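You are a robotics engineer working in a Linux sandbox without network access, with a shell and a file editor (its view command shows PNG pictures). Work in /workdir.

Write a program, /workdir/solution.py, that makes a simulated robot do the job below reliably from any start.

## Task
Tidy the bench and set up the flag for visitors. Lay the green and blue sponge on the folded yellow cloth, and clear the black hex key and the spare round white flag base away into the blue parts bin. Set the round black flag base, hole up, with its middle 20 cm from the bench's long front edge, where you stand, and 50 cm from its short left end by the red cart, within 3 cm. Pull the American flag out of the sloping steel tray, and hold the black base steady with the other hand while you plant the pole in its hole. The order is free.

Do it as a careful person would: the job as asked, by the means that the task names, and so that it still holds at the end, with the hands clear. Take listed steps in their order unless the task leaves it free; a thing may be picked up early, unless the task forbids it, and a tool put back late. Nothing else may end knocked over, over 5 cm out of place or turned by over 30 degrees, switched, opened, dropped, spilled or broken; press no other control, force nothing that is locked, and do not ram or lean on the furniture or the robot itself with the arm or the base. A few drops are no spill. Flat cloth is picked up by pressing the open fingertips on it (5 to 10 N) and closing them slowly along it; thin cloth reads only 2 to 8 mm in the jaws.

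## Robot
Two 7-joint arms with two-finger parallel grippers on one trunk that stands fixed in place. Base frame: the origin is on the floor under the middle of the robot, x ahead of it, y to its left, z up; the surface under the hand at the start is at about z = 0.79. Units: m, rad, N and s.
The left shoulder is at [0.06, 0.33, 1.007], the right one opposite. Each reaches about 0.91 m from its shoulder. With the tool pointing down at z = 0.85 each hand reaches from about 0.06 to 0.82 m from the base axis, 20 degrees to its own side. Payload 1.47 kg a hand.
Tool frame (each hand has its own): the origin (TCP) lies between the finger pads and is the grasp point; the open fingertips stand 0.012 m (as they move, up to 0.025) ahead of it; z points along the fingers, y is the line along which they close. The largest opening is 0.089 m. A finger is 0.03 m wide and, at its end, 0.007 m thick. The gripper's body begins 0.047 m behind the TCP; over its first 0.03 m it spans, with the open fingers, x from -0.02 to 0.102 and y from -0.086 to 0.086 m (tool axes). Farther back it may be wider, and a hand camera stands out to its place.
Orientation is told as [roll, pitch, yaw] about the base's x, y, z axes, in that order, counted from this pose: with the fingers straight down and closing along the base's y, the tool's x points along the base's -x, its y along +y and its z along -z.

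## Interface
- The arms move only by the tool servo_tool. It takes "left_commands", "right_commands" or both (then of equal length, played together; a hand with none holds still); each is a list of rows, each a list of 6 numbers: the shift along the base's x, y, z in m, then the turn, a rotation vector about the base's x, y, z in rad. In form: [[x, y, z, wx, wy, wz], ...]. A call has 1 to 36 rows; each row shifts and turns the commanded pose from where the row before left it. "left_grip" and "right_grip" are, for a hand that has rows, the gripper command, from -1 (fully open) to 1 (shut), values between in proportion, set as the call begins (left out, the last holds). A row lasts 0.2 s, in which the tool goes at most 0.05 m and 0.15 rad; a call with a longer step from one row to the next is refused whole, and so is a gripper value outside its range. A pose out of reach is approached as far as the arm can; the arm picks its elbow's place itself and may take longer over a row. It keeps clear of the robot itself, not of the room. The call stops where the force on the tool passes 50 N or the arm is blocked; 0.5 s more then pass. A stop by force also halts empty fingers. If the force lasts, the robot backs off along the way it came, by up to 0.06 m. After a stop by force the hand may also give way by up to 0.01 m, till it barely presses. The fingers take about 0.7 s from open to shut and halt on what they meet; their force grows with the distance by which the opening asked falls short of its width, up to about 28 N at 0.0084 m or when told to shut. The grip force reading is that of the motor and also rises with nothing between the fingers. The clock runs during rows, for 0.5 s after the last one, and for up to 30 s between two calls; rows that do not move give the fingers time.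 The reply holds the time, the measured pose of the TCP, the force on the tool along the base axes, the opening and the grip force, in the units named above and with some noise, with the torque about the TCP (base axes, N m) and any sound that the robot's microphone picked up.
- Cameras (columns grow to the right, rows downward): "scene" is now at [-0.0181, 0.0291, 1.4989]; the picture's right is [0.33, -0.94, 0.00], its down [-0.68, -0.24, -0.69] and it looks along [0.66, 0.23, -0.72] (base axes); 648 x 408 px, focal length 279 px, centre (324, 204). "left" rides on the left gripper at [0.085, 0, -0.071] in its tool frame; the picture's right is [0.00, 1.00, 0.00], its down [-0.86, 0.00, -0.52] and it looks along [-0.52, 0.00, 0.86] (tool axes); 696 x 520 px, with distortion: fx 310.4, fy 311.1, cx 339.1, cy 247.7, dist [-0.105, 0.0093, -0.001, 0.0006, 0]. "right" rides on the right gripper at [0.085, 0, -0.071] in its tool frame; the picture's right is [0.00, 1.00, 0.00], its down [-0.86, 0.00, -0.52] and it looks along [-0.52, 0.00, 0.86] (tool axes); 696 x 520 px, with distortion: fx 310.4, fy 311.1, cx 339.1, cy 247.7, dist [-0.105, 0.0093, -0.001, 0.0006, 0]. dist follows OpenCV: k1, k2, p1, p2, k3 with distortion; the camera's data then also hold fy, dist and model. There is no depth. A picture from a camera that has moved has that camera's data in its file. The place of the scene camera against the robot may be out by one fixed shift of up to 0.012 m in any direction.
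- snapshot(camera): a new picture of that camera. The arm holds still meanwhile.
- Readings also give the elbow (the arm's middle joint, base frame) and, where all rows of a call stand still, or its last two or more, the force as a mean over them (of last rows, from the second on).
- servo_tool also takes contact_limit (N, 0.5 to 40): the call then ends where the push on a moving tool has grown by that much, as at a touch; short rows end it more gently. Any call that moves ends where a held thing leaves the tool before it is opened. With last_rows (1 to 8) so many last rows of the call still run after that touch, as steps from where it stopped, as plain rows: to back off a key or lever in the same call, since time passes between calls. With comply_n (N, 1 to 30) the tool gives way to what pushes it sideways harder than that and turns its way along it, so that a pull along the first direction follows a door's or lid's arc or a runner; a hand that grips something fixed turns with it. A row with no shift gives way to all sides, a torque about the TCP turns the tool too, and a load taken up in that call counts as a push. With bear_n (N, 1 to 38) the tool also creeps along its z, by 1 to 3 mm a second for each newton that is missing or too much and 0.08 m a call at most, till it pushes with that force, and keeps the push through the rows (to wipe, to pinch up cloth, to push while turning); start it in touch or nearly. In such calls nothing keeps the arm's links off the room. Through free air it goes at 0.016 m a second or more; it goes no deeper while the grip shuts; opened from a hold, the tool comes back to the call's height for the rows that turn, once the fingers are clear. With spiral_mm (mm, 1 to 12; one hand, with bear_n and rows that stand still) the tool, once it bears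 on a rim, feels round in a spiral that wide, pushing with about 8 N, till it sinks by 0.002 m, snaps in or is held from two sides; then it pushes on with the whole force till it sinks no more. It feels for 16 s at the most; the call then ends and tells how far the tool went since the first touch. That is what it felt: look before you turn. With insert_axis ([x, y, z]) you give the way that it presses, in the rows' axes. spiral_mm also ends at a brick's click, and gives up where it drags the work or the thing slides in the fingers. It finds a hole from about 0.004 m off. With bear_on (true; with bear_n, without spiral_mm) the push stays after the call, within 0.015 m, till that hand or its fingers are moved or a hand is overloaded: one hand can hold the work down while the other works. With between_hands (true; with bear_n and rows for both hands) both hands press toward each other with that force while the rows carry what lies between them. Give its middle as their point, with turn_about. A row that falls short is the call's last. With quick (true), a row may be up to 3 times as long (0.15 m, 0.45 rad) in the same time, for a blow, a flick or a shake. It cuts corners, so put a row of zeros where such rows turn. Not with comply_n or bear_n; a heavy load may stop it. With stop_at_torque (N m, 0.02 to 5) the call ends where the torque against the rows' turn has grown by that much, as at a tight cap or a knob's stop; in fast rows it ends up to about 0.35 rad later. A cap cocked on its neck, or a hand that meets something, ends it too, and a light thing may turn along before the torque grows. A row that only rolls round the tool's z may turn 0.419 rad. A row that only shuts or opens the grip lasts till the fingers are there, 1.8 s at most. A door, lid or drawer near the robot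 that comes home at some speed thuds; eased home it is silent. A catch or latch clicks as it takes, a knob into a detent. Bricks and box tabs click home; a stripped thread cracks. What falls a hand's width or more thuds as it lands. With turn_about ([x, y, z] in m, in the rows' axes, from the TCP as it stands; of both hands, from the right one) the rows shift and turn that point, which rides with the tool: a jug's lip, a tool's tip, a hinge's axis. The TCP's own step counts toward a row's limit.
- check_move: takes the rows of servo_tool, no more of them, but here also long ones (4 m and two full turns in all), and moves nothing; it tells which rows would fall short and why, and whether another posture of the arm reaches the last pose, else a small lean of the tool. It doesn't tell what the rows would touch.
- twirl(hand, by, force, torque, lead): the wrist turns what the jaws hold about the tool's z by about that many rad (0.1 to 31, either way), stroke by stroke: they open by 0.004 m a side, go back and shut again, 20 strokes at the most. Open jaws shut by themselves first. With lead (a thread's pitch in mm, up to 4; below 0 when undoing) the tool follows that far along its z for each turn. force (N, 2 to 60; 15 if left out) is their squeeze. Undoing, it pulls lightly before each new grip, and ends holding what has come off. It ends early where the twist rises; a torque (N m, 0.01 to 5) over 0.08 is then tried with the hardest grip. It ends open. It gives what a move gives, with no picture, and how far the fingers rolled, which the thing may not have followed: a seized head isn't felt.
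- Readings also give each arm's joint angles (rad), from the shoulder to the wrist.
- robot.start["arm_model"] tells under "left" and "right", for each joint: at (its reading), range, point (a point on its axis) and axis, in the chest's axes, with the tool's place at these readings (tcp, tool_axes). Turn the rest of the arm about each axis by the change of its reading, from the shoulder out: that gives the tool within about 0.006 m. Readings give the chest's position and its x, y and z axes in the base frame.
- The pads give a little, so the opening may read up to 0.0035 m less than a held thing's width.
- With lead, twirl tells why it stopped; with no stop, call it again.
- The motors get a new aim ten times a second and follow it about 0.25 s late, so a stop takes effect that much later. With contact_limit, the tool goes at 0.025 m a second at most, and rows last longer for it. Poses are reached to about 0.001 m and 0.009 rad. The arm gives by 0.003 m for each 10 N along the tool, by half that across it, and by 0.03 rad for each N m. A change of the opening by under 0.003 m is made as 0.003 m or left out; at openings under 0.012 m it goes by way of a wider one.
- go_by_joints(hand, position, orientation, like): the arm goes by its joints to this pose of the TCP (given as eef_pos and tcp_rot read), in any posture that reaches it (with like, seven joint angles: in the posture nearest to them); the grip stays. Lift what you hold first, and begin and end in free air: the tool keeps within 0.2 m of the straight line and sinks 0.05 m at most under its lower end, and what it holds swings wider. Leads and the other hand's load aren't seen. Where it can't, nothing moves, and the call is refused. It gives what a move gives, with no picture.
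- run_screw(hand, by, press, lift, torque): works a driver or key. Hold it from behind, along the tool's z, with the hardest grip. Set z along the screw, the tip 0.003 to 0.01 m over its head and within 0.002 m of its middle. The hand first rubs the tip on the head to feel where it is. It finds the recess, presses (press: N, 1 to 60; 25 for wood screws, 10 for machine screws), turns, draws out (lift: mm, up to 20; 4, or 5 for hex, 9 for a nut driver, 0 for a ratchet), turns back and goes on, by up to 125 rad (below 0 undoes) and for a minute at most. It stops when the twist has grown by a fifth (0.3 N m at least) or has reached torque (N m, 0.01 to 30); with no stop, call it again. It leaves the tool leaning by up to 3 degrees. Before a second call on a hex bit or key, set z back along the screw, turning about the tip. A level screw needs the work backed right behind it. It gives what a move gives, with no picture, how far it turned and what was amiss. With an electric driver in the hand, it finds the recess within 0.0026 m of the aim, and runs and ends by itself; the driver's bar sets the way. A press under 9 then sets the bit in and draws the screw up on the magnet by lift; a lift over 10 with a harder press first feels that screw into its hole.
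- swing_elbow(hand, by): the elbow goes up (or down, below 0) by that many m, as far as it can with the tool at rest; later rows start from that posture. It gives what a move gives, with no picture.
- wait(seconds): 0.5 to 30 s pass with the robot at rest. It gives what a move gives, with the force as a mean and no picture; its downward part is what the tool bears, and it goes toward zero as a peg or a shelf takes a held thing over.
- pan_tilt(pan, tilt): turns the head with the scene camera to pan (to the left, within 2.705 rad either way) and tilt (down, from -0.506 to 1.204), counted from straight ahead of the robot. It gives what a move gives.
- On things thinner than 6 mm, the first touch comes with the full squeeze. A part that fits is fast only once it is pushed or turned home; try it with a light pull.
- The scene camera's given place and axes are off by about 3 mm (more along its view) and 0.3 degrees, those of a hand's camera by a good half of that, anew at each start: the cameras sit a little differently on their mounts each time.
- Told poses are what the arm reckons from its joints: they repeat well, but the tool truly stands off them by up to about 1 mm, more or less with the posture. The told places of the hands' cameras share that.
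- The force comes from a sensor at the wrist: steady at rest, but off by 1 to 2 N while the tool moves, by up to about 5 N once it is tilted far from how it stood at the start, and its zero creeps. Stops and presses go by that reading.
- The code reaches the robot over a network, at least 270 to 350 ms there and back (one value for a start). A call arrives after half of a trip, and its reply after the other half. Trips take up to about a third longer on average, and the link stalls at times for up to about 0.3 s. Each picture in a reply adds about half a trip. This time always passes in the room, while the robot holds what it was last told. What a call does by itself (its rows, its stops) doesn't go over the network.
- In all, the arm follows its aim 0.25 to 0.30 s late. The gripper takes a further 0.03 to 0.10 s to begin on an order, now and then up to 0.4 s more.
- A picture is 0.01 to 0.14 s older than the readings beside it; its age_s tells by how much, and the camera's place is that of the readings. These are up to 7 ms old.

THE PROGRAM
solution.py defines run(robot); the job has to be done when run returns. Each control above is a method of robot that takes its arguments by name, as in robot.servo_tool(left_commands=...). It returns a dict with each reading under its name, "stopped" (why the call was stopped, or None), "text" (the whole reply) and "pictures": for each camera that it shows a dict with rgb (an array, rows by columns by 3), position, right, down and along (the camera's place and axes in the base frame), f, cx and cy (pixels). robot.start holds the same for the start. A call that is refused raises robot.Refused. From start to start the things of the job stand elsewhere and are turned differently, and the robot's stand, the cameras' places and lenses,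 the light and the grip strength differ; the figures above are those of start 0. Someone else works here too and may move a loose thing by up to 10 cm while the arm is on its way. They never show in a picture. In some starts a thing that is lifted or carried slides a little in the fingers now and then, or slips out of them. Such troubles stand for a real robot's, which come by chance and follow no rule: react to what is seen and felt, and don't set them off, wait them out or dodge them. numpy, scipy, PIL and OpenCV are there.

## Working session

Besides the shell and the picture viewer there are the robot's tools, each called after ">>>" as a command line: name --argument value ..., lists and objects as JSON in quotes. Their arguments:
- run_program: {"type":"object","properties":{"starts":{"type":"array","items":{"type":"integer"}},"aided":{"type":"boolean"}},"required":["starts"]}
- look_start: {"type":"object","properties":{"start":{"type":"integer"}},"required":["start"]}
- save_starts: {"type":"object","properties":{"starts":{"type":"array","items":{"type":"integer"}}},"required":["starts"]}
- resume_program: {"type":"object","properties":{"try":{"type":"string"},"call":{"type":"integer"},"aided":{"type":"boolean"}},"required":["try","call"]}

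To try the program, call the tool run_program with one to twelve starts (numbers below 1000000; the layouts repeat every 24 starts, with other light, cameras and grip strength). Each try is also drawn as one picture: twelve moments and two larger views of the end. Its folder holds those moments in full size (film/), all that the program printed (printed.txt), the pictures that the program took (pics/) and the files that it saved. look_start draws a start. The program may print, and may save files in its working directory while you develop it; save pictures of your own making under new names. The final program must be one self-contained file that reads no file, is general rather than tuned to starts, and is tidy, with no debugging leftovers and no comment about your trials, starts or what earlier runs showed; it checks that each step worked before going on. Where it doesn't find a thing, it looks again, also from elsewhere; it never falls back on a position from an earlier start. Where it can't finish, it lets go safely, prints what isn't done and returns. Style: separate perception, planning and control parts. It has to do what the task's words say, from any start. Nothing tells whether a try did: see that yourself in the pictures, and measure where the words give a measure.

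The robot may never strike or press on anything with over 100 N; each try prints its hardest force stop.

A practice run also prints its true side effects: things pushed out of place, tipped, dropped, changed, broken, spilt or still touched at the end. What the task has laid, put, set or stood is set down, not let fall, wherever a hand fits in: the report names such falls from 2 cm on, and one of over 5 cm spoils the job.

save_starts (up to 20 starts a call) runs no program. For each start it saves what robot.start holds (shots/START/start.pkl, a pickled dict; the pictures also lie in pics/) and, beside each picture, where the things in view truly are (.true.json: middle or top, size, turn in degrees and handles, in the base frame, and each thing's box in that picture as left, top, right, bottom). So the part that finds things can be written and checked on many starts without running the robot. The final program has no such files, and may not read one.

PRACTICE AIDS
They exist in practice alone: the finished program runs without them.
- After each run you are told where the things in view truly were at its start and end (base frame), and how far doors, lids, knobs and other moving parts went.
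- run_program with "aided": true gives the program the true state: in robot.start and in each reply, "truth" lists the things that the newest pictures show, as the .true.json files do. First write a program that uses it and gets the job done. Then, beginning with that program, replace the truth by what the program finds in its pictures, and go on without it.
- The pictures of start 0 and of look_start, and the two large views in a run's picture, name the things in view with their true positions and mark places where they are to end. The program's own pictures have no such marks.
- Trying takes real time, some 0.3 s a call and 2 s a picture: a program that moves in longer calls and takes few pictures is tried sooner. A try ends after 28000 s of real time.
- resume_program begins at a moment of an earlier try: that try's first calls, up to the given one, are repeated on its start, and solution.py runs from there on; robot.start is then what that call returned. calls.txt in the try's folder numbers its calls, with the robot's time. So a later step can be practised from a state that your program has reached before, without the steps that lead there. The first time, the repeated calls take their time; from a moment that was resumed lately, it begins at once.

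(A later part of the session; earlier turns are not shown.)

View /tmp/m.png

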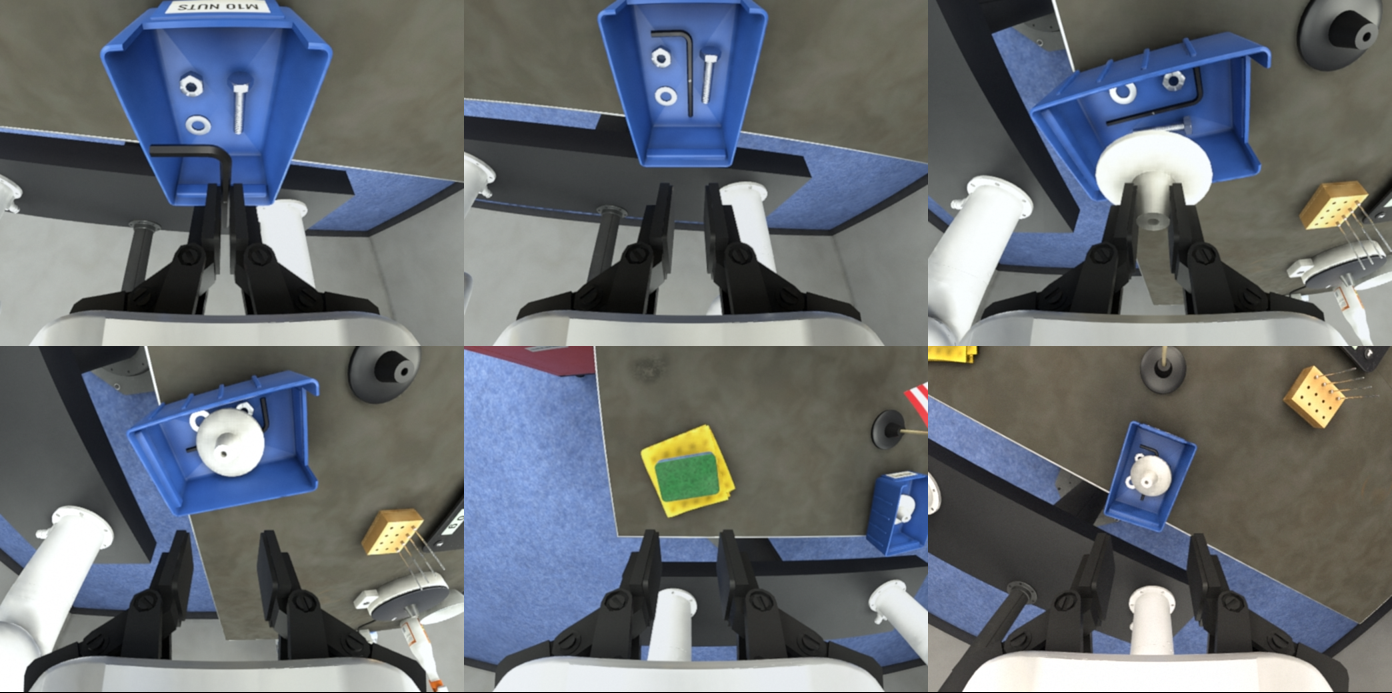

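>>> run_program --starts '[588,589,590,591,592,593,594,595,596,597,598,599]'

```text
start 588: the program ran to its end; ended at 515 s after 221 calls; force stops 0; side effects: none; picture: runs/083_start588/film.png
truly, at the start (base frame, m): sponge middle [0.375, 0.329, 0.806]; folded cleaning cloth middle [0.28, 0.497, 0.8], turned 136.0 degrees; flag desk stand middle [0.555, 0.207, 0.806], turned 88.0 degrees; demo bench top [0.59, 0.04, 0.79], turned -90.0 degrees; small american flag middle [0.678, 0.482, 1.081], turned 124.0 degrees; black stand's hole top [0.555, 0.207, 0.797], turned 88.0 degrees; flag desk stand middle [0.54, 0.536, 0.806], turned 15.0 degrees; parts bin middle [0.248, 0.314, 0.822], turned -178.0 degrees; hex key middle [0.551, 0.408, 0.792], turned 143.0 degrees; locating pin middle [0.548, -0.008, 0.845], turned -90.0 degrees
truly, at the end (base frame, m): sponge middle [0.276, 0.495, 0.826]; folded cleaning cloth middle [0.28, 0.497, 0.8], turned 136.0 degrees; flag desk stand middle [0.414, 0.226, 0.806], turned 75.0 degrees; demo bench top [0.59, 0.04, 0.79], turned -90.0 degrees; small american flag middle [0.419, 0.229, 0.937], turned 54.0 degrees; black stand's hole top [0.414, 0.226, 0.797], turned 75.0 degrees; flag desk stand middle [0.243, 0.314, 0.821], turned -26.0 degrees; parts bin middle [0.248, 0.314, 0.822], turned -178.0 degrees; hex key middle [0.262, 0.311, 0.796], turned -87.0 degrees; small checkered flag middle [0.534, -0.577, 0.937], turned 90.0 degrees; flag cloth middle [0.576, -0.558, 0.968], its own corners [[0.535, -0.573, 0.949], [0.609, -0.535, 0.889], [0.616, -0.623, 0.94], [0.538, -0.57, 1.05]], 37% lying open; flag desk stand middle [0.53, -0.58, 0.806], turned -90.0 degrees; flag cloth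 middle [0.465, 0.223, 0.968], its own corners [[0.422, 0.233, 0.949], [0.509, 0.223, 0.891], [0.468, 0.145, 0.943], [0.426, 0.236, 1.05]], 39% lying open
truly, parts that move: turntable plate turns from 0 (shut) to 360 (open) degrees: 0 at the start, 0 to 0 on the way, 0 at the end; kitchen scale tare button slides from 0 (shut) to 2 (open) mm: -0 at the start, -0 to -0 on the way, -0 at the end
With the black base: the left hand lost what it held.
With the white base: the left hand lost what it held.
With the flag: the pole has shifted in the hand.
The bench is tidy and the flag stands.

start 589: the program ran to its end; ended at 821 s after 331 calls; force stops 0; side effects: none; picture: runs/083_start589/film.png
truly, at the start (base frame, m): sponge middle [0.644, 0.048, 0.806]; folded cleaning cloth middle [0.304, 0.429, 0.8], turned -154.0 degrees; flag desk stand middle [0.527, -0.093, 0.806], turned 84.0 degrees; demo bench top [0.59, -0.16, 0.79], turned -90.0 degrees; small american flag middle [0.678, 0.282, 1.081], turned 124.0 degrees; black stand's hole top [0.527, -0.093, 0.797], turned 84.0 degrees; flag desk stand middle [0.564, 0.301, 0.806], turned 78.0 degrees; parts bin middle [0.271, 0.203, 0.822], turned -7.0 degrees; hex key middle [0.38, 0.168, 0.792], turned -102.0 degrees
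truly, at the end (base frame, m): sponge middle [0.302, 0.424, 0.826]; folded cleaning cloth middle [0.304, 0.429, 0.8], turned -154.0 degrees; flag desk stand middle [0.417, 0.025, 0.806], turned 103.0 degrees; demo bench top [0.59, -0.16, 0.79], turned -90.0 degrees; small american flag middle [0.423, 0.022, 0.937], turned 66.0 degrees; black stand's hole top [0.417, 0.025, 0.797], turned 103.0 degrees; flag desk stand middle [0.267, 0.206, 0.821], turned 176.0 degrees; parts bin middle [0.271, 0.203, 0.822], turned -7.0 degrees; hex key middle [0.283, 0.207, 0.796], turned -95.0 degrees; button middle [0.597, -0.48, 0.811], slid to -0.0 (shut 0.0, open 0.002)
truly, parts that move: kitchen scale tare button slides from 0 (shut) to 2 (open) mm: -0 at the start, -0 to -0 on the way, -0 at the end; button slides from 0 (shut) to 2 (open) mm: -0 at the start, -0 to -0 on the way, -0 at the end; turntable plate turns from 0 (shut) to 360 (open) degrees: 0 at the start, 0 to 0 on the way, 0 at the end
With the hex key: the left hand lost what it held.
With the hex key: the left hand lost what it held.
With the black base: the left hand lost what it held.
With the flag: the pole does not sit in the hand as it should.
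With the flag: the left hand lost what it held.
With the flag: the left hand lost what it held.
The bench is tidy and the flag stands.

start 590: the program ran to its end; ended at 465 s after 192 calls; force stops 0; side effects: none; picture: runs/083_start590/film.png
truly, at the start (base frame, m): sponge middle [0.604, 0.096, 0.806]; folded cleaning cloth middle [0.223, 0.423, 0.8], turned 146.0 degrees; flag desk stand middle [0.495, 0.047, 0.806], turned -44.0 degrees; demo bench top [0.54, -0.11, 0.79], turned -90.0 degrees; small american flag middle [0.628, 0.332, 1.081], turned 124.0 degrees; black stand's hole top [0.495, 0.047, 0.797], turned -44.0 degrees; flag desk stand middle [0.457, 0.369, 0.806], turned -17.0 degrees; parts bin middle [0.23, 0.014, 0.822], turned -16.0 degrees; hex key middle [0.517, 0.202, 0.792], turned 177.0 degrees; nut middle [0.246, -0.011, 0.798], turned 74.0 degrees; washer middle [0.258, 0.032, 0.795], turned 74.0 degrees; bolt middle [0.216, 0.018, 0.803], turned 74.0 degrees; locating pin middle [0.498, -0.137, 0.845], turned -90.0 degrees; flag cloth middle [0.647, 0.391, 1.105], its own corners [[0.625, 0.339, 1.092], [0.657, 0.43, 1.024], [0.729, 0.396, 1.088], [0.626, 0.364, 1.189]], 35% lying open; locating pin middle [0.498, -0.155, 0.845], turned -90.0 degrees; locating pin middle [0.498, -0.173, 0.845], turned -90.0 degrees
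truly, at the end (base frame, m): sponge middle [0.223, 0.42, 0.826]; folded cleaning cloth middle [0.223, 0.423, 0.8], turned 146.0 degrees; flag desk stand middle [0.379, 0.079, 0.806], turned -50.0 degrees; demo bench top [0.54, -0.11, 0.79], turned -90.0 degrees; small american flag middle [0.373, 0.079, 0.937], turned -117.0 degrees; black stand's hole top [0.379, 0.079, 0.797], turned -50.0 degrees; flag desk stand middle [0.227, 0.01, 0.822], turned -75.0 degrees; parts bin middle [0.23, 0.014, 0.822], turned -16.0 degrees; hex key middle [0.24, 0.0, 0.796], turned -105.0 degrees; small checkered flag middle [0.484, -0.727, 0.937], turned 90.0 degrees; flag desk stand middle [0.48, -0.73, 0.806], turned -90.0 degrees; button middle [0.547, -0.43, 0.811], slid to -0.0 (shut 0.0, open 0.002)
truly, parts that move: button slides from 0 (shut) to 2 (open) mm: -0 at the start, -0 to -0 on the way, -0 at the end; kitchen scale tare button slides from 0 (shut) to 2 (open) mm: -0 at the start, -0 to -0 on the way, -0 at the end
With the hex key: the left hand lost what it held.
With the hex key: the left hand lost what it held.
The bench is tidy and the flag stands.

start 591: the program ran to its end; ended at 489 s after 203 calls; force stops 0; side effects: none; picture: runs/083_start591/film.png
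truly, at the start (base frame, m): sponge middle [0.409, -0.018, 0.806]; folded cleaning cloth middle [0.339, 0.265, 0.8], turned 139.0 degrees; flag desk stand middle [0.539, -0.195, 0.806], turned 180.0 degrees; demo bench top [0.59, -0.26, 0.79], turned -90.0 degrees; small american flag middle [0.678, 0.182, 1.081], turned 124.0 degrees; black stand's hole top [0.539, -0.195, 0.797], turned 180.0 degrees; flag desk stand middle [0.549, 0.211, 0.806], turned 176.0 degrees; parts bin middle [0.421, -0.2, 0.822], turned 0.0 degrees; hex key middle [0.25, 0.104, 0.792], turned -20.0 degrees
truly, at the end (base frame, m): sponge middle [0.338, 0.253, 0.826]; folded cleaning cloth middle [0.339, 0.265, 0.8], turned 140.0 degrees; flag desk stand middle [0.414, -0.074, 0.806], turned -124.0 degrees; demo bench top [0.59, -0.26, 0.79], turned -90.0 degrees; small american flag middle [0.415, -0.08, 0.937], turned 5.0 degrees; black stand's hole top [0.414, -0.074, 0.797], turned -124.0 degrees; flag desk stand middle [0.425, -0.201, 0.821], turned 78.0 degrees; parts bin middle [0.421, -0.2, 0.822], turned 0.0 degrees; hex key middle [0.438, -0.204, 0.796], turned -90.0 degrees; flag cloth middle [0.576, -0.858, 0.968], its own corners [[0.535, -0.873, 0.949], [0.61, -0.835, 0.889], [0.617, -0.923, 0.94], [0.538, -0.87, 1.05]], 37% lying open; small checkered flag middle [0.534, -0.877, 0.937], turned 90.0 degrees; button middle [0.597, -0.58, 0.811], slid to -0.0 (shut 0.0, open 0.002)
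truly, parts that move: button slides from 0 (shut) to 2 (open) mm: -0 at the start, -0 to -0 on the way, -0 at the end; kitchen scale tare button slides from 0 (shut) to 2 (open) mm: -0 at the start, -0 to -0 on the way, -0 at the end
With the hex key: the right hand lost what it held.
With the hex key: the right hand lost what it held.
The bench is tidy and the flag stands.

start 592: the program ran to its end; ended at 416 s after 179 calls; force stops 0; side effects: none; picture: runs/083_start592/film.png
truly, at the start (base frame, m): sponge middle [0.776, 0.026, 0.806]; folded cleaning cloth middle [0.389, 0.382, 0.8], turned -144.0 degrees; flag desk stand middle [0.567, 0.005, 0.806], turned -165.0 degrees; demo bench top [0.64, -0.21, 0.79], turned -90.0 degrees; small american flag middle [0.728, 0.232, 1.081], turned 124.0 degrees; black stand's hole top [0.567, 0.005, 0.797], turned -165.0 degrees; flag desk stand middle [0.541, 0.319, 0.806], turned -10.0 degrees; parts bin middle [0.321, -0.011, 0.822], turned -149.0 degrees; hex key middle [0.453, 0.219, 0.792], turned 80.0 degrees; bolt middle [0.334, -0.003, 0.803], turned -59.0 degrees; washer middle [0.315, -0.044, 0.795], turned -59.0 degrees; nut middle [0.292, -0.005, 0.798], turned -59.0 degrees
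truly, at the end (base frame, m): sponge middle [0.389, 0.384, 0.826]; folded cleaning cloth middle [0.389, 0.382, 0.8], turned -144.0 degrees; flag desk stand middle [0.481, -0.018, 0.806], turned -164.0 degrees; demo bench top [0.64, -0.21, 0.79], turned -90.0 degrees; small american flag middle [0.484, -0.013, 0.937], turned 116.0 degrees; black stand's hole top [0.481, -0.018, 0.797], turned -164.0 degrees; flag desk stand middle [0.321, -0.012, 0.821], turned 30.0 degrees; parts bin middle [0.321, -0.011, 0.822], turned -149.0 degrees; hex key middle [0.306, -0.014, 0.796], turned 120.0 degrees
truly, parts that move: kitchen scale tare button slides from 0 (shut) to 2 (open) mm: -0 at the start, -0 to -0 on the way, -0 at the end; button slides from 0 (shut) to 2 (open) mm: -0 at the start, -0 to -0 on the way, -0 at the end; turntable plate turns from 0 (shut) to 360 (open) degrees: 0 at the start, 0 to 0 on the way, 0 at the end
With the black base: the left hand lost what it held.
The bench is tidy and the flag stands.

start 593: the program ran to its end; ended at 375 s after 160 calls; force stops 0; side effects: none; picture: runs/083_start593/film.png
truly, at the start (base frame, m): sponge middle [0.789, -0.183, 0.806]; folded cleaning cloth middle [0.447, 0.009, 0.8], turned -77.0 degrees; flag desk stand middle [0.65, -0.269, 0.806], turned -137.0 degrees; demo bench top [0.69, -0.36, 0.79], turned -90.0 degrees; small american flag middle [0.778, 0.082, 1.081], turned 124.0 degrees; black stand's hole top [0.65, -0.269, 0.797], turned -137.0 degrees; flag desk stand middle [0.604, 0.179, 0.806], turned 120.0 degrees; parts bin middle [0.461, -0.323, 0.822], turned -108.0 degrees; hex key middle [0.644, -0.049, 0.792], turned 154.0 degrees; flag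 cloth middle [0.797, 0.141, 1.105], its own corners [[0.775, 0.089, 1.092], [0.807, 0.179, 1.024], [0.879, 0.146, 1.088], [0.776, 0.114, 1.189]], 35% lying open
truly, at the end (base frame, m): sponge middle [0.45, 0.012, 0.826]; folded cleaning cloth middle [0.447, 0.009, 0.8], turned -77.0 degrees; flag desk stand middle [0.512, -0.177, 0.806], turned -99.0 degrees; demo bench top [0.69, -0.36, 0.79], turned -90.0 degrees; small american flag middle [0.516, -0.181, 0.937], turned 22.0 degrees; black stand's hole top [0.512, -0.177, 0.797], turned -99.0 degrees; flag desk stand middle [0.467, -0.331, 0.821], turned 130.0 degrees; parts bin middle [0.46, -0.326, 0.822], turned -110.0 degrees; hex key middle [0.456, -0.346, 0.796], turned 160.0 degrees; nut middle [0.433, -0.34, 0.798], turned -20.0 degrees
truly, parts that move: kitchen scale tare button slides from 0 (shut) to 2 (open) mm: -0 at the start, -0 to -0 on the way, -0 at the end
The bench is tidy and the flag stands.

start 594: the program ran to its end; ended at 360 s after 148 calls; force stops 0; side effects: none; picture: runs/083_start594/film.png
truly, at the start (base frame, m): sponge middle [0.606, 0.25, 0.806]; folded cleaning cloth middle [0.419, 0.463, 0.8], turned 167.0 degrees; flag desk stand middle [0.563, 0.105, 0.806], turned -80.0 degrees; demo bench top [0.64, -0.11, 0.79], turned -90.0 degrees; small american flag middle [0.728, 0.332, 1.081], turned 124.0 degrees; black stand's hole top [0.563, 0.105, 0.797], turned -80.0 degrees; flag desk stand middle [0.603, 0.399, 0.806], turned 69.0 degrees; parts bin middle [0.349, 0.068, 0.822], turned 169.0 degrees; hex key middle [0.398, 0.231, 0.792], turned -104.0 degrees; bolt middle [0.364, 0.065, 0.803], turned -101.0 degrees;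 washer middle [0.323, 0.048, 0.795], turned -101.0 degrees; nut middle [0.331, 0.092, 0.798], turned -101.0 degrees
truly, at the end (base frame, m): sponge middle [0.419, 0.461, 0.826]; folded cleaning cloth middle [0.419, 0.463, 0.8], turned 167.0 degrees; flag desk stand middle [0.463, 0.073, 0.806], turned -78.0 degrees; demo bench top [0.64, -0.11, 0.79], turned -90.0 degrees; small american flag middle [0.459, 0.071, 0.937], turned -92.0 degrees; black stand's hole top [0.463, 0.073, 0.797], turned -78.0 degrees; flag desk stand middle [0.35, 0.066, 0.821], turned 20.0 degrees; parts bin middle [0.349, 0.068, 0.822], turned 169.0 degrees; hex key middle [0.362, 0.062, 0.796], turned -101.0 degrees
truly, parts that move: button slides from 0 (shut) to 2 (open) mm: -0 at the start, -0 to -0 on the way, -0 at the end; kitchen scale tare button slides from 0 (shut) to 2 (open) mm: -0 at the start, -0 to -0 on the way, -0 at the end
The bench is tidy and the flag stands.

start 595: the program ran to its end; ended at 583 s after 243 calls; force stops 0; side effects: none; picture: runs/083_start595/film.png
truly, at the start (base frame, m): sponge middle [0.777, -0.02, 0.806]; folded cleaning cloth middle [0.386, 0.281, 0.8], turned -8.0 degrees; flag desk stand middle [0.618, -0.057, 0.806], turned 131.0 degrees; demo bench top [0.69, -0.26, 0.79], turned -90.0 degrees; small american flag middle [0.778, 0.182, 1.081], turned 124.0 degrees; black stand's hole top [0.618, -0.057, 0.797], turned 131.0 degrees; flag desk stand middle [0.598, 0.272, 0.806], turned -23.0 degrees; parts bin middle [0.365, 0.054, 0.822], turned -94.0 degrees; hex key middle [0.516, 0.133, 0.792], turned 151.0 degrees
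truly, at the end (base frame, m): sponge middle [0.392, 0.296, 0.826]; folded cleaning cloth middle [0.388, 0.285, 0.8], turned -7.0 degrees; flag desk stand middle [0.512, -0.073, 0.806], turned 108.0 degrees; demo bench top [0.69, -0.26, 0.79], turned -90.0 degrees; small american flag middle [0.518, -0.076, 0.937], turned 31.0 degrees; black stand's hole top [0.512, -0.073, 0.797], turned 108.0 degrees; flag desk stand middle [0.37, 0.048, 0.82], turned -62.0 degrees; parts bin middle [0.365, 0.054, 0.822], turned -94.0 degrees; hex key middle [0.362, 0.04, 0.796], turned 175.0 degrees
truly, parts that move: kitchen scale tare button slides from 0 (shut) to 2 (open) mm: -0 at the start, -0 to -0 on the way, -0 at the end; button slides from 0 (shut) to 2 (open) mm: -0 at the start, -0 to -0 on the way, -0 at the end; turntable plate turns from 0 (shut) to 360 (open) degrees: 0 at the start, 0 to 0 on the way, 0 at the end
With the black base: the left hand lost what it held.
With the black base: the left hand lost what it held.
With the flag: the pole does not sit in the hand as it should.
The bench is tidy and the flag stands.

start 596: the program ran to its end; ended at 386 s after 160 calls; force stops 0; side effects: none; picture: runs/083_start596/film.png
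truly, at the start (base frame, m): sponge middle [0.588, 0.191, 0.806]; folded cleaning cloth middle [0.434, 0.158, 0.8], turned 110.0 degrees; flag desk stand middle [0.715, -0.157, 0.806], turned -95.0 degrees; demo bench top [0.74, -0.31, 0.79], turned -90.0 degrees; small american flag middle [0.828, 0.132, 1.081], turned 124.0 degrees; black stand's hole top [0.715, -0.157, 0.797], turned -95.0 degrees; flag desk stand middle [0.709, 0.191, 0.806], turned -24.0 degrees; parts bin middle [0.429, -0.224, 0.822], turned -104.0 degrees; hex key middle [0.463, -0.064, 0.792], turned 85.0 degrees
truly, at the end (base frame, m): sponge middle [0.434, 0.157, 0.826]; folded cleaning cloth middle [0.434, 0.158, 0.8], turned 110.0 degrees; flag desk stand middle [0.564, -0.111, 0.806], turned -82.0 degrees; demo bench top [0.74, -0.31, 0.79], turned -90.0 degrees; small american flag middle [0.569, -0.115, 0.937], turned 40.0 degrees; black stand's hole top [0.564, -0.111, 0.797], turned -82.0 degrees; flag desk stand middle [0.432, -0.225, 0.821], turned -135.0 degrees; parts bin middle [0.429, -0.224, 0.822], turned -104.0 degrees; hex key middle [0.436, -0.209, 0.796], turned -15.0 degrees
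truly, parts that move: kitchen scale tare button slides from 0 (shut) to 2 (open) mm: -0 at the start, -0 to -0 on the way, -0 at the end
The bench is tidy and the flag stands.

start 597: the program ran to its end; ended at 388 s after 157 calls; force stops 0; side effects: none; picture: runs/083_start597/film.png
truly, at the start (base frame, m): sponge middle [0.739, -0.137, 0.806]; folded cleaning cloth middle [0.441, 0.265, 0.8], turned -83.0 degrees; flag desk stand middle [0.713, -0.263, 0.806], turned -93.0 degrees; demo bench top [0.74, -0.31, 0.79], turned -90.0 degrees; small american flag middle [0.828, 0.132, 1.081], turned 124.0 degrees; black stand's hole top [0.713, -0.263, 0.797], turned -93.0 degrees; flag desk stand middle [0.698, 0.181, 0.806], turned 95.0 degrees; parts bin middle [0.442, -0.193, 0.822], turned 20.0 degrees; hex key middle [0.556, 0.032, 0.792], turned 8.0 degrees; bolt middle [0.428, -0.198, 0.803], turned 110.0 degrees; washer middle [0.454, -0.162, 0.795], turned 110.0 degrees; nut middle [0.469, -0.204, 0.798], turned 110.0 degrees
truly, at the end (base frame, m): sponge middle [0.443, 0.267, 0.826]; folded cleaning cloth middle [0.441, 0.265, 0.8], turned -83.0 degrees; flag desk stand middle [0.567, -0.106, 0.806], turned -87.0 degrees; demo bench top [0.74, -0.31, 0.79], turned -90.0 degrees; small american flag middle [0.572, -0.101, 0.937], turned 103.0 degrees; black stand's hole top [0.567, -0.106, 0.797], turned -87.0 degrees; flag desk stand middle [0.449, -0.195, 0.821], turned 82.0 degrees; parts bin middle [0.442, -0.193, 0.822], turned 20.0 degrees; hex key middle [0.461, -0.193, 0.796], turned -70.0 degrees
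truly, parts that move: kitchen scale tare button slides from 0 (shut) to 2 (open) mm: -0 at the start, -0 to -0 on the way, -0 at the end; button slides from 0 (shut) to 2 (open) mm: -0 at the start, -0 to -0 on the way, -0 at the end
The bench is tidy and the flag stands.

start 598: the program ran to its end; ended at 424 s after 176 calls; force stops 0; side effects: none; picture: runs/083_start598/film.png
truly, at the start (base frame, m): sponge middle [0.806, 0.113, 0.806]; folded cleaning cloth middle [0.474, 0.421, 0.8], turned 100.0 degrees; flag desk stand middle [0.739, -0.034, 0.806], turned 113.0 degrees; demo bench top [0.79, -0.16, 0.79], turned -90.0 degrees; small american flag middle [0.878, 0.282, 1.081], turned 124.0 degrees; black stand's hole top [0.739, -0.034, 0.797], turned 113.0 degrees; flag desk stand middle [0.696, 0.354, 0.806], turned -168.0 degrees; parts bin middle [0.465, 0.031, 0.822], turned -84.0 degrees; hex key middle [0.639, 0.151, 0.792], turned 46.0 degrees
truly, at the end (base frame, m): sponge middle [0.469, 0.423, 0.826]; folded cleaning cloth middle [0.474, 0.421, 0.8], turned 100.0 degrees; flag desk stand middle [0.627, 0.041, 0.806], turned 97.0 degrees; demo bench top [0.79, -0.16, 0.79], turned -90.0 degrees; small american flag middle [0.631, 0.044, 0.937], turned 94.0 degrees; black stand's hole top [0.627, 0.041, 0.797], turned 97.0 degrees; flag desk stand middle [0.462, 0.019, 0.82], turned 126.0 degrees; parts bin middle [0.465, 0.031, 0.822], turned -84.0 degrees; hex key middle [0.467, 0.047, 0.796], turned 4.0 degrees
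truly, parts that move: button slides from 0 (shut) to 2 (open) mm: -0 at the start, -0 to -0 on the way, -0 at the end; kitchen scale tare button slides from 0 (shut) to 2 (open) mm: -0 at the start, -0 to -0 on the way, -0 at the end; turntable plate turns from 0 (shut) to 360 (open) degrees: 0 at the start, 0 to 0 on the way, 0 at the end
With the white base: the left hand lost what it held.
The bench is tidy and the flag stands.

start 599: the program ran to its end; ended at 369 s after 158 calls; force stops 0; side effects: none; picture: runs/083_start599/film.png
truly, at the start (base frame, m): sponge middle [0.783, -0.153, 0.806]; folded cleaning cloth middle [0.395, 0.149, 0.8], turned 159.0 degrees; flag desk stand middle [0.627, -0.242, 0.806], turned -53.0 degrees; demo bench top [0.69, -0.36, 0.79], turned -90.0 degrees; small american flag middle [0.778, 0.082, 1.081], turned 124.0 degrees; black stand's hole top [0.627, -0.242, 0.797], turned -53.0 degrees; flag desk stand middle [0.66, 0.112, 0.806], turned -23.0 degrees; parts bin middle [0.383, -0.147, 0.822], turned -167.0 degrees; hex key middle [0.671, -0.013, 0.792], turned 41.0 degrees; flag cloth middle [0.797, 0.141, 1.105], its own corners [[0.775, 0.089, 1.092], [0.807, 0.179, 1.024], [0.879, 0.146, 1.088], [0.776, 0.114, 1.189]], 35% lying open
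truly, at the end (base frame, m): sponge middle [0.396, 0.146, 0.826]; folded cleaning cloth middle [0.395, 0.149, 0.8], turned 159.0 degrees; flag desk stand middle [0.528, -0.188, 0.806], turned -93.0 degrees; demo bench top [0.69, -0.36, 0.79], turned -90.0 degrees; small american flag middle [0.532, -0.191, 0.937], turned 80.0 degrees; black stand's hole top [0.528, -0.188, 0.797], turned -93.0 degrees; flag desk stand middle [0.382, -0.151, 0.82], turned -116.0 degrees; parts bin middle [0.383, -0.147, 0.822], turned -167.0 degrees; hex key middle [0.372, -0.148, 0.796], turned 102.0 degrees
truly, parts that move: kitchen scale tare button slides from 0 (shut) to 2 (open) mm: -0 at the start, -0 to -0 on the way, -0 at the end; button slides from 0 (shut) to 2 (open) mm: -0 at the start, -0 to -0 on the way, -0 at the end
The bench is tidy and the flag stands.
```

>>> run_program --starts '[600,601,602,603,604,605,606,607,608,609,610,611]'

```text
start 600: the program ran to its end; ended at 352 s after 148 calls; force stops 0; side effects: none; picture: runs/084_start600/film.png
truly, at the start (base frame, m): sponge middle [0.713, 0.174, 0.806]; folded cleaning cloth middle [0.478, 0.298, 0.8], turned -106.0 degrees; flag desk stand middle [0.668, 0.011, 0.806], turned 26.0 degrees; demo bench top [0.69, -0.16, 0.79], turned -90.0 degrees; small american flag middle [0.778, 0.282, 1.081], turned 124.0 degrees; black stand's hole top [0.668, 0.011, 0.797], turned 26.0 degrees; flag desk stand middle [0.651, 0.325, 0.806], turned -115.0 degrees; parts bin middle [0.361, 0.103, 0.822], turned -3.0 degrees; hex key middle [0.622, 0.125, 0.792], turned 82.0 degrees; nut middle [0.382, 0.082, 0.798], turned 87.0 degrees; bolt middle [0.346, 0.104, 0.803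], turned 87.0 degrees
truly, at the end (base frame, m): sponge middle [0.481, 0.3, 0.826]; folded cleaning cloth middle [0.478, 0.298, 0.8], turned -106.0 degrees; flag desk stand middle [0.512, 0.029, 0.806], turned -12.0 degrees; demo bench top [0.69, -0.16, 0.79], turned -90.0 degrees; small american flag middle [0.517, 0.033, 0.937], turned 89.0 degrees; black stand's hole top [0.512, 0.029, 0.797], turned -12.0 degrees; flag desk stand middle [0.363, 0.106, 0.821], turned 161.0 degrees; parts bin middle [0.361, 0.103, 0.822], turned -3.0 degrees; hex key middle [0.349, 0.104, 0.796], turned 88.0 degrees
truly, parts that move: kitchen scale tare button slides from 0 (shut) to 2 (open) mm: -0 at the start, -0 to -0 on the way, -0 at the end; turntable plate turns from 0 (shut) to 360 (open) degrees: 0 at the start, 0 to 0 on the way, 0 at the end
The bench is tidy and the flag stands.

start 601: the program ran to its end; ended at 641 s after 261 calls; force stops 0; side effects: none; picture: runs/084_start601/film.png
truly, at the start (base frame, m): sponge middle [0.764, 0.03, 0.806]; folded cleaning cloth middle [0.442, 0.288, 0.8], turned 21.0 degrees; flag desk stand middle [0.644, -0.125, 0.806], turned 175.0 degrees; demo bench top [0.69, -0.26, 0.79], turned -90.0 degrees; small american flag middle [0.778, 0.182, 1.081], turned 124.0 degrees; black stand's hole top [0.644, -0.125, 0.797], turned 175.0 degrees; flag desk stand middle [0.661, 0.286, 0.806], turned -117.0 degrees; parts bin middle [0.378, -0.139, 0.822], turned 100.0 degrees; hex key middle [0.502, 0.089, 0.792], turned 34.0 degrees; bolt middle [0.381, -0.154, 0.803], turned -170.0 degrees; nut middle [0.394, -0.114, 0.798], turned -170.0 degrees; washer middle [0.349, -0.122, 0.795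], turned -170.0 degrees
truly, at the end (base frame, m): sponge middle [0.442, 0.299, 0.826]; folded cleaning cloth middle [0.442, 0.288, 0.8], turned 21.0 degrees; flag desk stand middle [0.528, -0.077, 0.806], turned -138.0 degrees; demo bench top [0.69, -0.26, 0.79], turned -90.0 degrees; small american flag middle [0.523, -0.075, 0.937], turned -178.0 degrees; black stand's hole top [0.528, -0.077, 0.797], turned -138.0 degrees; flag desk stand middle [0.376, -0.142, 0.822], turned 161.0 degrees; parts bin middle [0.378, -0.139, 0.822], turned 100.0 degrees; hex key middle [0.37, -0.124, 0.796], turned 10.0 degrees
truly, parts that move: kitchen scale tare button slides from 0 (shut) to 2 (open) mm: -0 at the start, -0 to -0 on the way, -0 at the end
With the flag: the left hand lost what it held.
With the flag: the pole could not be picked up.
With the flag: the pole does not sit in the hand as it should.
With the flag: the pole does not sit in the hand as it should.
The bench is tidy and the flag stands.

start 602: the program ran to its end; ended at 446 s after 199 calls; force stops 0; side effects: none; picture: runs/084_start602/film.png
truly, at the start (base frame, m): sponge middle [0.746, 0.301, 0.806]; folded cleaning cloth middle [0.396, 0.611, 0.8], turned -44.0 degrees; flag desk stand middle [0.514, 0.139, 0.806], turned 177.0 degrees; demo bench top [0.59, 0.04, 0.79], turned -90.0 degrees; small american flag middle [0.678, 0.482, 1.081], turned 124.0 degrees; black stand's hole top [0.514, 0.139, 0.797], turned 177.0 degrees; flag desk stand middle [0.542, 0.59, 0.806], turned 16.0 degrees; parts bin middle [0.298, 0.402, 0.822], turned 107.0 degrees; hex key middle [0.539, 0.44, 0.792], turned 49.0 degrees; locating pin middle [0.548, 0.018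, 0.845], turned -90.0 degrees; locating pin middle [0.548, 0.0, 0.845], turned -90.0 degrees; locating pin middle [0.548, -0.018, 0.845], turned -90.0 degrees; locating pin middle [0.548, -0.036, 0.845], turned -90.0 degrees; pin block middle [0.53, -0.009, 0.803], turned -90.0 degrees
truly, at the end (base frame, m): sponge middle [0.397, 0.614, 0.826]; folded cleaning cloth middle [0.396, 0.611, 0.8], turned -44.0 degrees; flag desk stand middle [0.415, 0.227, 0.806], turned -164.0 degrees; demo bench top [0.59, 0.04, 0.79], turned -90.0 degrees; small american flag middle [0.418, 0.232, 0.937], turned 77.0 degrees; black stand's hole top [0.415, 0.227, 0.797], turned -164.0 degrees; flag desk stand middle [0.294, 0.4, 0.821], turned -12.0 degrees; parts bin middle [0.298, 0.402, 0.822], turned 107.0 degrees; hex key middle [0.287, 0.415, 0.796], turned 17.0 degrees; small checkered flag middle [0.534, -0.577, 0.937], turned 90.0 degrees; flag cloth middle [0.576, -0.558, 0.968], its own corners [[0.535, -0.573, 0.949], [0.609, -0.535, 0.889], [0.616, -0.623, 0.94], [0.538, -0.57, 1.05]], 37% lying open; nut middle [0.311, 0.429, 0.798], turned -163.0 degrees; flag cloth middle [0.463, 0.246, 0.969], its own corners [[0.419, 0.237, 0.949], [0.504, 0.265, 0.892], [0.5, 0.178, 0.944], [0.422, 0.241, 1.049]], 39% lying open; washer middle [0.268, 0.416, 0.795], turned -163.0 degrees; flag desk stand middle [0.53, -0.58, 0.806], turned -90.0 degrees
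truly, parts that move: kitchen scale tare button slides from 0 (shut) to 2 (open) mm: -0 at the start, -0 to -0 on the way, -0 at the end
With the hex key: the left hand lost what it held.
With the hex key: the left hand lost what it held.
The bench is tidy and the flag stands.

start 603: the program ran to its end; ended at 391 s after 154 calls; force stops 0; side effects: none; picture: runs/084_start603/film.png
truly, at the start (base frame, m): sponge middle [0.727, 0.075, 0.806]; folded cleaning cloth middle [0.376, 0.312, 0.8], turned 99.0 degrees; flag desk stand middle [0.659, -0.134, 0.806], turned -98.0 degrees; demo bench top [0.69, -0.26, 0.79], turned -90.0 degrees; small american flag middle [0.778, 0.182, 1.081], turned 124.0 degrees; black stand's hole top [0.659, -0.134, 0.797], turned -98.0 degrees; flag desk stand middle [0.634, 0.204, 0.806], turned 108.0 degrees; parts bin middle [0.381, -0.134, 0.822], turned -100.0 degrees; hex key middle [0.446, 0.13, 0.792], turned 1.0 degrees
truly, at the end (base frame, m): sponge middle [0.368, 0.312, 0.826]; folded cleaning cloth middle [0.375, 0.311, 0.8], turned 100.0 degrees; flag desk stand middle [0.53, -0.073, 0.806], turned -62.0 degrees; demo bench top [0.69, -0.26, 0.79], turned -90.0 degrees; small american flag middle [0.532, -0.067, 0.937], turned 114.0 degrees; black stand's hole top [0.53, -0.073, 0.797], turned -62.0 degrees; flag desk stand middle [0.382, -0.142, 0.82], turned 108.0 degrees; parts bin middle [0.381, -0.134, 0.822], turned -100.0 degrees; hex key middle [0.385, -0.123, 0.796], turned -12.0 degrees
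truly, parts that move: turntable plate turns from 0 (shut) to 360 (open) degrees: 0 at the start, 0 to 0 on the way, 0 at the end; kitchen scale tare button slides from 0 (shut) to 2 (open) mm: -0 at the start, -0 to -0 on the way, -0 at the end
The bench is tidy and the flag stands.

start 604: the program ran to its end; ended at 359 s after 150 calls; force stops 0; side effects: none; picture: runs/084_start604/film.png
truly, at the start (base frame, m): sponge middle [0.759, 0.254, 0.806]; folded cleaning cloth middle [0.435, 0.469, 0.8], turned 15.0 degrees; flag desk stand middle [0.668, 0.124, 0.806], turned 108.0 degrees; demo bench top [0.74, -0.01, 0.79], turned -90.0 degrees; small american flag middle [0.828, 0.432, 1.081], turned 124.0 degrees; black stand's hole top [0.668, 0.124, 0.797], turned 108.0 degrees; flag desk stand middle [0.659, 0.533, 0.806], turned -128.0 degrees; parts bin middle [0.433, 0.309, 0.822], turned 91.0 degrees; hex key middle [0.628, 0.398, 0.792], turned 97.0 degrees
truly, at the end (base frame, m): sponge middle [0.434, 0.472, 0.826]; folded cleaning cloth middle [0.435, 0.469, 0.8], turned 15.0 degrees; flag desk stand middle [0.568, 0.176, 0.806], turned 112.0 degrees; demo bench top [0.74, -0.01, 0.79], turned -90.0 degrees; small american flag middle [0.571, 0.182, 0.937], turned 118.0 degrees; black stand's hole top [0.568, 0.176, 0.797], turned 112.0 degrees; flag desk stand middle [0.433, 0.311, 0.82], turned 157.0 degrees; parts bin middle [0.433, 0.309, 0.822], turned 91.0 degrees; hex key middle [0.435, 0.291, 0.796], turned 179.0 degrees; small checkered flag middle [0.684, -0.627, 0.937], turned 90.0 degrees; flag cloth middle [0.726, -0.608, 0.968], its own corners [[0.685, -0.623, 0.949], [0.759, -0.585, 0.889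], [0.766, -0.673, 0.94], [0.688, -0.62, 1.05]], 37% lying open; washer middle [0.408, 0.33, 0.795], turned -179.0 degrees
The bench is tidy and the flag stands.

start 605: the program ran to its end; ended at 384 s after 155 calls; force stops 0; side effects: none; picture: runs/084_start605/film.png
truly, at the start (base frame, m): sponge middle [0.801, 0.194, 0.806]; folded cleaning cloth middle [0.32, 0.571, 0.8], turned -135.0 degrees; flag desk stand middle [0.615, 0.18, 0.806], turned -90.0 degrees; demo bench top [0.64, -0.01, 0.79], turned -90.0 degrees; small american flag middle [0.728, 0.432, 1.081], turned 124.0 degrees; black stand's hole top [0.615, 0.18, 0.797], turned -90.0 degrees; flag desk stand middle [0.585, 0.483, 0.806], turned 170.0 degrees; parts bin middle [0.338, 0.239, 0.822], turned 159.0 degrees; hex key middle [0.475, 0.512, 0.792], turned -124.0 degrees; small checkered flag middle [0.584, -0.627, 0.937], turned 90.0 degrees; flag cloth middle [0.626, -0.608, 0.968], its own corners [[0.585, -0.623, 0.949], [0.659, -0.585, 0.889], [0.666, -0.673, 0.94], [0.588, -0.62, 1.05]], 37% lying open
truly, at the end (base frame, m): sponge middle [0.326, 0.566, 0.826]; folded cleaning cloth middle [0.32, 0.571, 0.8], turned -135.0 degrees; flag desk stand middle [0.469, 0.176, 0.806], turned -122.0 degrees; demo bench top [0.64, -0.01, 0.79], turned -90.0 degrees; small american flag middle [0.468, 0.182, 0.937], turned 142.0 degrees; black stand's hole top [0.469, 0.176, 0.797], turned -122.0 degrees; flag desk stand middle [0.333, 0.237, 0.821], turned 90.0 degrees; parts bin middle [0.338, 0.239, 0.822], turned 159.0 degrees; hex key middle [0.353, 0.232, 0.796], turned -105.0 degrees; small checkered flag middle [0.584, -0.627, 0.937],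 turned 90.0 degrees; flag cloth middle [0.626, -0.608, 0.968], its own corners [[0.585, -0.623, 0.949], [0.659, -0.585, 0.889], [0.666, -0.673, 0.94], [0.588, -0.62, 1.05]], 37% lying open; flag cloth middle [0.474, 0.229, 0.968], its own corners [[0.465, 0.185, 0.949], [0.473, 0.271, 0.89], [0.552, 0.235, 0.944], [0.463, 0.19, 1.05]], 38% lying open; flag desk stand middle [0.58, -0.63, 0.806], turned -90.0 degrees
truly, parts that move: kitchen scale tare button slides from 0 (shut) to 2 (open) mm: -0 at the start, -0 to -0 on the way, -0 at the end
The bench is tidy and the flag stands.

start 606: the program ran to its end; ended at 495 s after 201 calls; force stops 0; side effects: none; picture: runs/084_start606/film.png
truly, at the start (base frame, m): sponge middle [0.605, 0.168, 0.806]; folded cleaning cloth middle [0.459, 0.422, 0.8], turned -150.0 degrees; flag desk stand middle [0.636, 0.053, 0.806], turned 107.0 degrees; demo bench top [0.69, -0.16, 0.79], turned -90.0 degrees; small american flag middle [0.778, 0.282, 1.081], turned 124.0 degrees; black stand's hole top [0.636, 0.053, 0.797], turned 107.0 degrees; flag desk stand middle [0.664, 0.318, 0.806], turned -55.0 degrees; parts bin middle [0.374, 0.156, 0.822], turned 143.0 degrees; hex key middle [0.512, 0.24, 0.792], turned -91.0 degrees; locating pin middle [0.678, -0.143, 0.845], turned -90.0 degrees; locating pin middle [0.678, -0.161, 0.845], turned -90.0 degrees
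truly, at the end (base frame, m): sponge middle [0.461, 0.414, 0.826]; folded cleaning cloth middle [0.459, 0.422, 0.8], turned -150.0 degrees; flag desk stand middle [0.516, 0.03, 0.806], turned 104.0 degrees; demo bench top [0.69, -0.16, 0.79], turned -90.0 degrees; small american flag middle [0.52, 0.034, 0.937], turned 97.0 degrees; black stand's hole top [0.516, 0.03, 0.797], turned 104.0 degrees; flag desk stand middle [0.372, 0.159, 0.821], turned -69.0 degrees; parts bin middle [0.374, 0.156, 0.822], turned 143.0 degrees; hex key middle [0.382, 0.148, 0.796], turned -127.0 degrees
truly, parts that move: kitchen scale tare button slides from 0 (shut) to 2 (open) mm: -0 at the start, -0 to -0 on the way, -0 at the end; button slides from 0 (shut) to 2 (open) mm: -0 at the start, -0 to -0 on the way, -0 at the end
With the black base: the left hand lost what it held.
With the flag: the pole did not go into the hole.
The bench is tidy and the flag stands.

start 607: the program ran to its end; ended at 551 s after 226 calls; force stops 0; side effects: none; picture: runs/084_start607/film.png
truly, at the start (base frame, m): sponge middle [0.519, -0.001, 0.806]; folded cleaning cloth middle [0.401, 0.459, 0.8], turned 130.0 degrees; flag desk stand middle [0.693, -0.032, 0.806], turned -90.0 degrees; demo bench top [0.69, -0.16, 0.79], turned -90.0 degrees; small american flag middle [0.778, 0.282, 1.081], turned 124.0 degrees; black stand's hole top [0.693, -0.032, 0.797], turned -90.0 degrees; flag desk stand middle [0.682, 0.376, 0.806], turned 116.0 degrees; parts bin middle [0.368, 0.019, 0.822], turned 11.0 degrees; hex key middle [0.403, 0.304, 0.792], turned 95.0 degrees; bolt middle [0.353, 0.016, 0.803], turned 101.0 degrees; nut middle [0.394, 0.004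, 0.798], turned 101.0 degrees; washer middle [0.385, 0.048, 0.795], turned 101.0 degrees
truly, at the end (base frame, m): sponge middle [0.404, 0.462, 0.826]; folded cleaning cloth middle [0.401, 0.459, 0.8], turned 130.0 degrees; flag desk stand middle [0.516, 0.029, 0.806], turned -119.0 degrees; demo bench top [0.69, -0.16, 0.79], turned -90.0 degrees; small american flag middle [0.52, 0.032, 0.937], turned 109.0 degrees; black stand's hole top [0.516, 0.029, 0.797], turned -119.0 degrees; flag desk stand middle [0.37, 0.018, 0.822], turned 40.0 degrees; parts bin middle [0.368, 0.019, 0.822], turned 11.0 degrees; hex key middle [0.36, 0.018, 0.796], turned 101.0 degrees; small checkered flag middle [0.634, -0.777, 0.937], turned 90.0 degrees; flag cloth middle [0.676, -0.758, 0.968], its own corners [[0.635, -0.773, 0.949], [0.709, -0.735, 0.889], [0.716, -0.823, 0.94], [0.638, -0.77, 1.05]], 37% lying open
truly, parts that move: button slides from 0 (shut) to 2 (open) mm: -0 at the start, -0 to -0 on the way, -0 at the end; turntable plate turns from 0 (shut) to 360 (open) degrees: 0 at the start, 0 to 0 on the way, 0 at the end; kitchen scale tare button slides from 0 (shut) to 2 (open) mm: -0 at the start, -0 to -0 on the way, -0 at the end
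With the black base: the right hand lost what it held.
With the white base: the left hand lost what it held.
With the flag: the pole does not sit in the hand as it should.
The bench is tidy and the flag stands.

start 608: the program ran to its end; ended at 424 s after 171 calls; force stops 0; side effects: none; picture: runs/084_start608/film.png
truly, at the start (base frame, m): sponge middle [0.772, -0.124, 0.806]; folded cleaning cloth middle [0.381, 0.254, 0.8], turned 37.0 degrees; flag desk stand middle [0.64, -0.162, 0.806], turned -66.0 degrees; demo bench top [0.69, -0.26, 0.79], turned -90.0 degrees; small american flag middle [0.778, 0.182, 1.081], turned 124.0 degrees; black stand's hole top [0.64, -0.162, 0.797], turned -66.0 degrees; flag desk stand middle [0.639, 0.269, 0.806], turned 9.0 degrees; parts bin middle [0.376, -0.089, 0.822], turned 8.0 degrees; hex key middle [0.718, 0.137, 0.792], turned 162.0 degrees; bolt middle [0.361, -0.091, 0.803], turned 98.0 degrees
truly, at the end (base frame, m): sponge middle [0.38, 0.256, 0.826]; folded cleaning cloth middle [0.381, 0.254, 0.8], turned 37.0 degrees; flag desk stand middle [0.518, -0.076, 0.806], turned -57.0 degrees; demo bench top [0.69, -0.26, 0.79], turned -90.0 degrees; small american flag middle [0.522, -0.072, 0.937], turned 92.0 degrees; black stand's hole top [0.518, -0.076, 0.797], turned -57.0 degrees; flag desk stand middle [0.383, -0.087, 0.821], turned -81.0 degrees; parts bin middle [0.376, -0.089, 0.822], turned 8.0 degrees; hex key middle [0.36, -0.087, 0.796], turned 97.0 degrees
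truly, parts that move: kitchen scale tare button slides from 0 (shut) to 2 (open) mm: -0 at the start, -0 to -0 on the way, -0 at the end; button slides from 0 (shut) to 2 (open) mm: -0 at the start, -0 to -0 on the way, -0 at the end; turntable plate turns from 0 (shut) to 360 (open) degrees: 0 at the start, 0 to 0 on the way, 0 at the end
The bench is tidy and the flag stands.

start 609: the program ran to its end; ended at 384 s after 161 calls; force stops 0; side effects: none; picture: runs/084_start609/film.png
truly, at the start (base frame, m): sponge middle [0.783, 0.025, 0.806]; folded cleaning cloth middle [0.533, 0.395, 0.8], turned -147.0 degrees; flag desk stand middle [0.613, -0.084, 0.806], turned -87.0 degrees; demo bench top [0.64, -0.21, 0.79], turned -90.0 degrees; small american flag middle [0.728, 0.232, 1.081], turned 124.0 degrees; black stand's hole top [0.613, -0.084, 0.797], turned -87.0 degrees; flag desk stand middle [0.58, 0.252, 0.806], turned -90.0 degrees; parts bin middle [0.354, -0.173, 0.822], turned -63.0 degrees; hex key middle [0.37, 0.24, 0.792], turned 73.0 degrees; flag cloth middle [0.747, 0.291, 1.105], its own corners [[0.725, 0.239, 1.092], [0.757, 0.329, 1.024], [0.829, 0.296, 1.088], [0.726, 0.264, 1.189]], 35% lying open
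truly, at the end (base frame, m): sponge middle [0.524, 0.402, 0.826]; folded cleaning cloth middle [0.53, 0.4, 0.8], turned -148.0 degrees; flag desk stand middle [0.464, -0.024, 0.806], turned -86.0 degrees; demo bench top [0.64, -0.21, 0.79], turned -90.0 degrees; small american flag middle [0.469, -0.028, 0.937], turned 42.0 degrees; black stand's hole top [0.464, -0.024, 0.797], turned -86.0 degrees; flag desk stand middle [0.359, -0.179, 0.821], turned 129.0 degrees; parts bin middle [0.354, -0.173, 0.822], turned -63.0 degrees; hex key middle [0.349, -0.163, 0.796], turned 26.0 degrees; small checkered flag middle [0.584, -0.827, 0.937], turned 90.0 degrees; flag cloth middle [0.626, -0.808, 0.968], its own corners [[0.585, -0.823, 0.949], [0.659, -0.785, 0.889], [0.666, -0.873, 0.94], [0.588, -0.82, 1.05]], 37% lying open
truly, parts that move: kitchen scale tare button slides from 0 (shut) to 2 (open) mm: -0 at the start, -0 to -0 on the way, -0 at the end
The bench is tidy and the flag stands.

start 610: the program ran to its end; ended at 368 s after 153 calls; force stops 0; side effects: none; picture: runs/084_start610/film.png
truly, at the start (base frame, m): sponge middle [0.811, 0.125, 0.806]; folded cleaning cloth middle [0.52, 0.355, 0.8], turned -28.0 degrees; flag desk stand middle [0.747, -0.161, 0.806], turned -82.0 degrees; demo bench top [0.79, -0.26, 0.79], turned -90.0 degrees; small american flag middle [0.878, 0.182, 1.081], turned 124.0 degrees; black stand's hole top [0.747, -0.161, 0.797], turned -82.0 degrees; flag desk stand middle [0.784, 0.282, 0.806], turned 85.0 degrees; parts bin middle [0.505, -0.05, 0.822], turned -4.0 degrees; hex key middle [0.637, 0.077, 0.792], turned -90.0 degrees; bolt middle [0.49, -0.049, 0.803], turned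 86.0 degrees; nut middle [0.525, -0.072, 0.798], turned 86.0 degrees; washer middle [0.529, -0.027, 0.795], turned 86.0 degrees
truly, at the end (base frame, m): sponge middle [0.515, 0.355, 0.826]; folded cleaning cloth middle [0.52, 0.355, 0.8], turned -28.0 degrees; flag desk stand middle [0.62, -0.076, 0.806], turned 21.0 degrees; demo bench top [0.79, -0.26, 0.79], turned -90.0 degrees; small american flag middle [0.623, -0.07, 0.937], turned 126.0 degrees; black stand's hole top [0.62, -0.076, 0.797], turned 21.0 degrees; flag desk stand middle [0.512, -0.051, 0.82], turned 99.0 degrees; parts bin middle [0.505, -0.05, 0.822], turned -4.0 degrees; hex key middle [0.52, -0.056, 0.796], turned -95.0 degrees
truly, parts that move: kitchen scale tare button slides from 0 (shut) to 2 (open) mm: -0 at the start, -0 to -0 on the way, -0 at the end
The bench is tidy and the flag stands.

start 611: the program ran to its end; ended at 544 s after 228 calls; force stops 0; side effects: none; picture: runs/084_start611/film.png
truly, at the start (base frame, m): sponge middle [0.572, -0.157, 0.806]; folded cleaning cloth middle [0.4, 0.344, 0.8], turned 58.0 degrees; flag desk stand middle [0.562, 0.082, 0.806], turned 74.0 degrees; demo bench top [0.64, -0.21, 0.79], turned -90.0 degrees; small american flag middle [0.728, 0.232, 1.081], turned 124.0 degrees; black stand's hole top [0.562, 0.082, 0.797], turned 74.0 degrees; flag desk stand middle [0.607, 0.329, 0.806], turned 49.0 degrees; parts bin middle [0.318, -0.091, 0.822], turned 37.0 degrees; hex key middle [0.662, 0.03, 0.792], turned -61.0 degrees; nut middle [0.348, -0.094, 0.798], turned 127.0 degrees; bolt middle [0.306, -0.1, 0.803], turned 127.0 degrees; washer middle [0.321, -0.058, 0.795], turned 127.0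 degrees; flag cloth middle [0.747, 0.291, 1.105], its own corners [[0.725, 0.239, 1.092], [0.757, 0.329, 1.024], [0.829, 0.296, 1.088], [0.726, 0.264, 1.189]], 35% lying open
truly, at the end (base frame, m): sponge middle [0.4, 0.35, 0.826]; folded cleaning cloth middle [0.4, 0.344, 0.8], turned 58.0 degrees; flag desk stand middle [0.466, -0.021, 0.806], turned 39.0 degrees; demo bench top [0.64, -0.21, 0.79], turned -90.0 degrees; small american flag middle [0.467, -0.015, 0.937], turned 129.0 degrees; black stand's hole top [0.466, -0.021, 0.797], turned 39.0 degrees; flag desk stand middle [0.32, -0.087, 0.82], turned -36.0 degrees; parts bin middle [0.318, -0.091, 0.822], turned 37.0 degrees; hex key middle [0.329, -0.082, 0.796], turned -53.0 degrees
truly, parts that move: kitchen scale tare button slides from 0 (shut) to 2 (open) mm: -0 at the start, -0 to -0 on the way, -0 at the end; button slides from 0 (shut) to 2 (open) mm: -0 at the start, -0 to -0 on the way, -0 at the end
With the white base: it slides out of the left hand.
With the flag: the pole does not sit in the hand as it should.
The bench is tidy and the flag stands.
```

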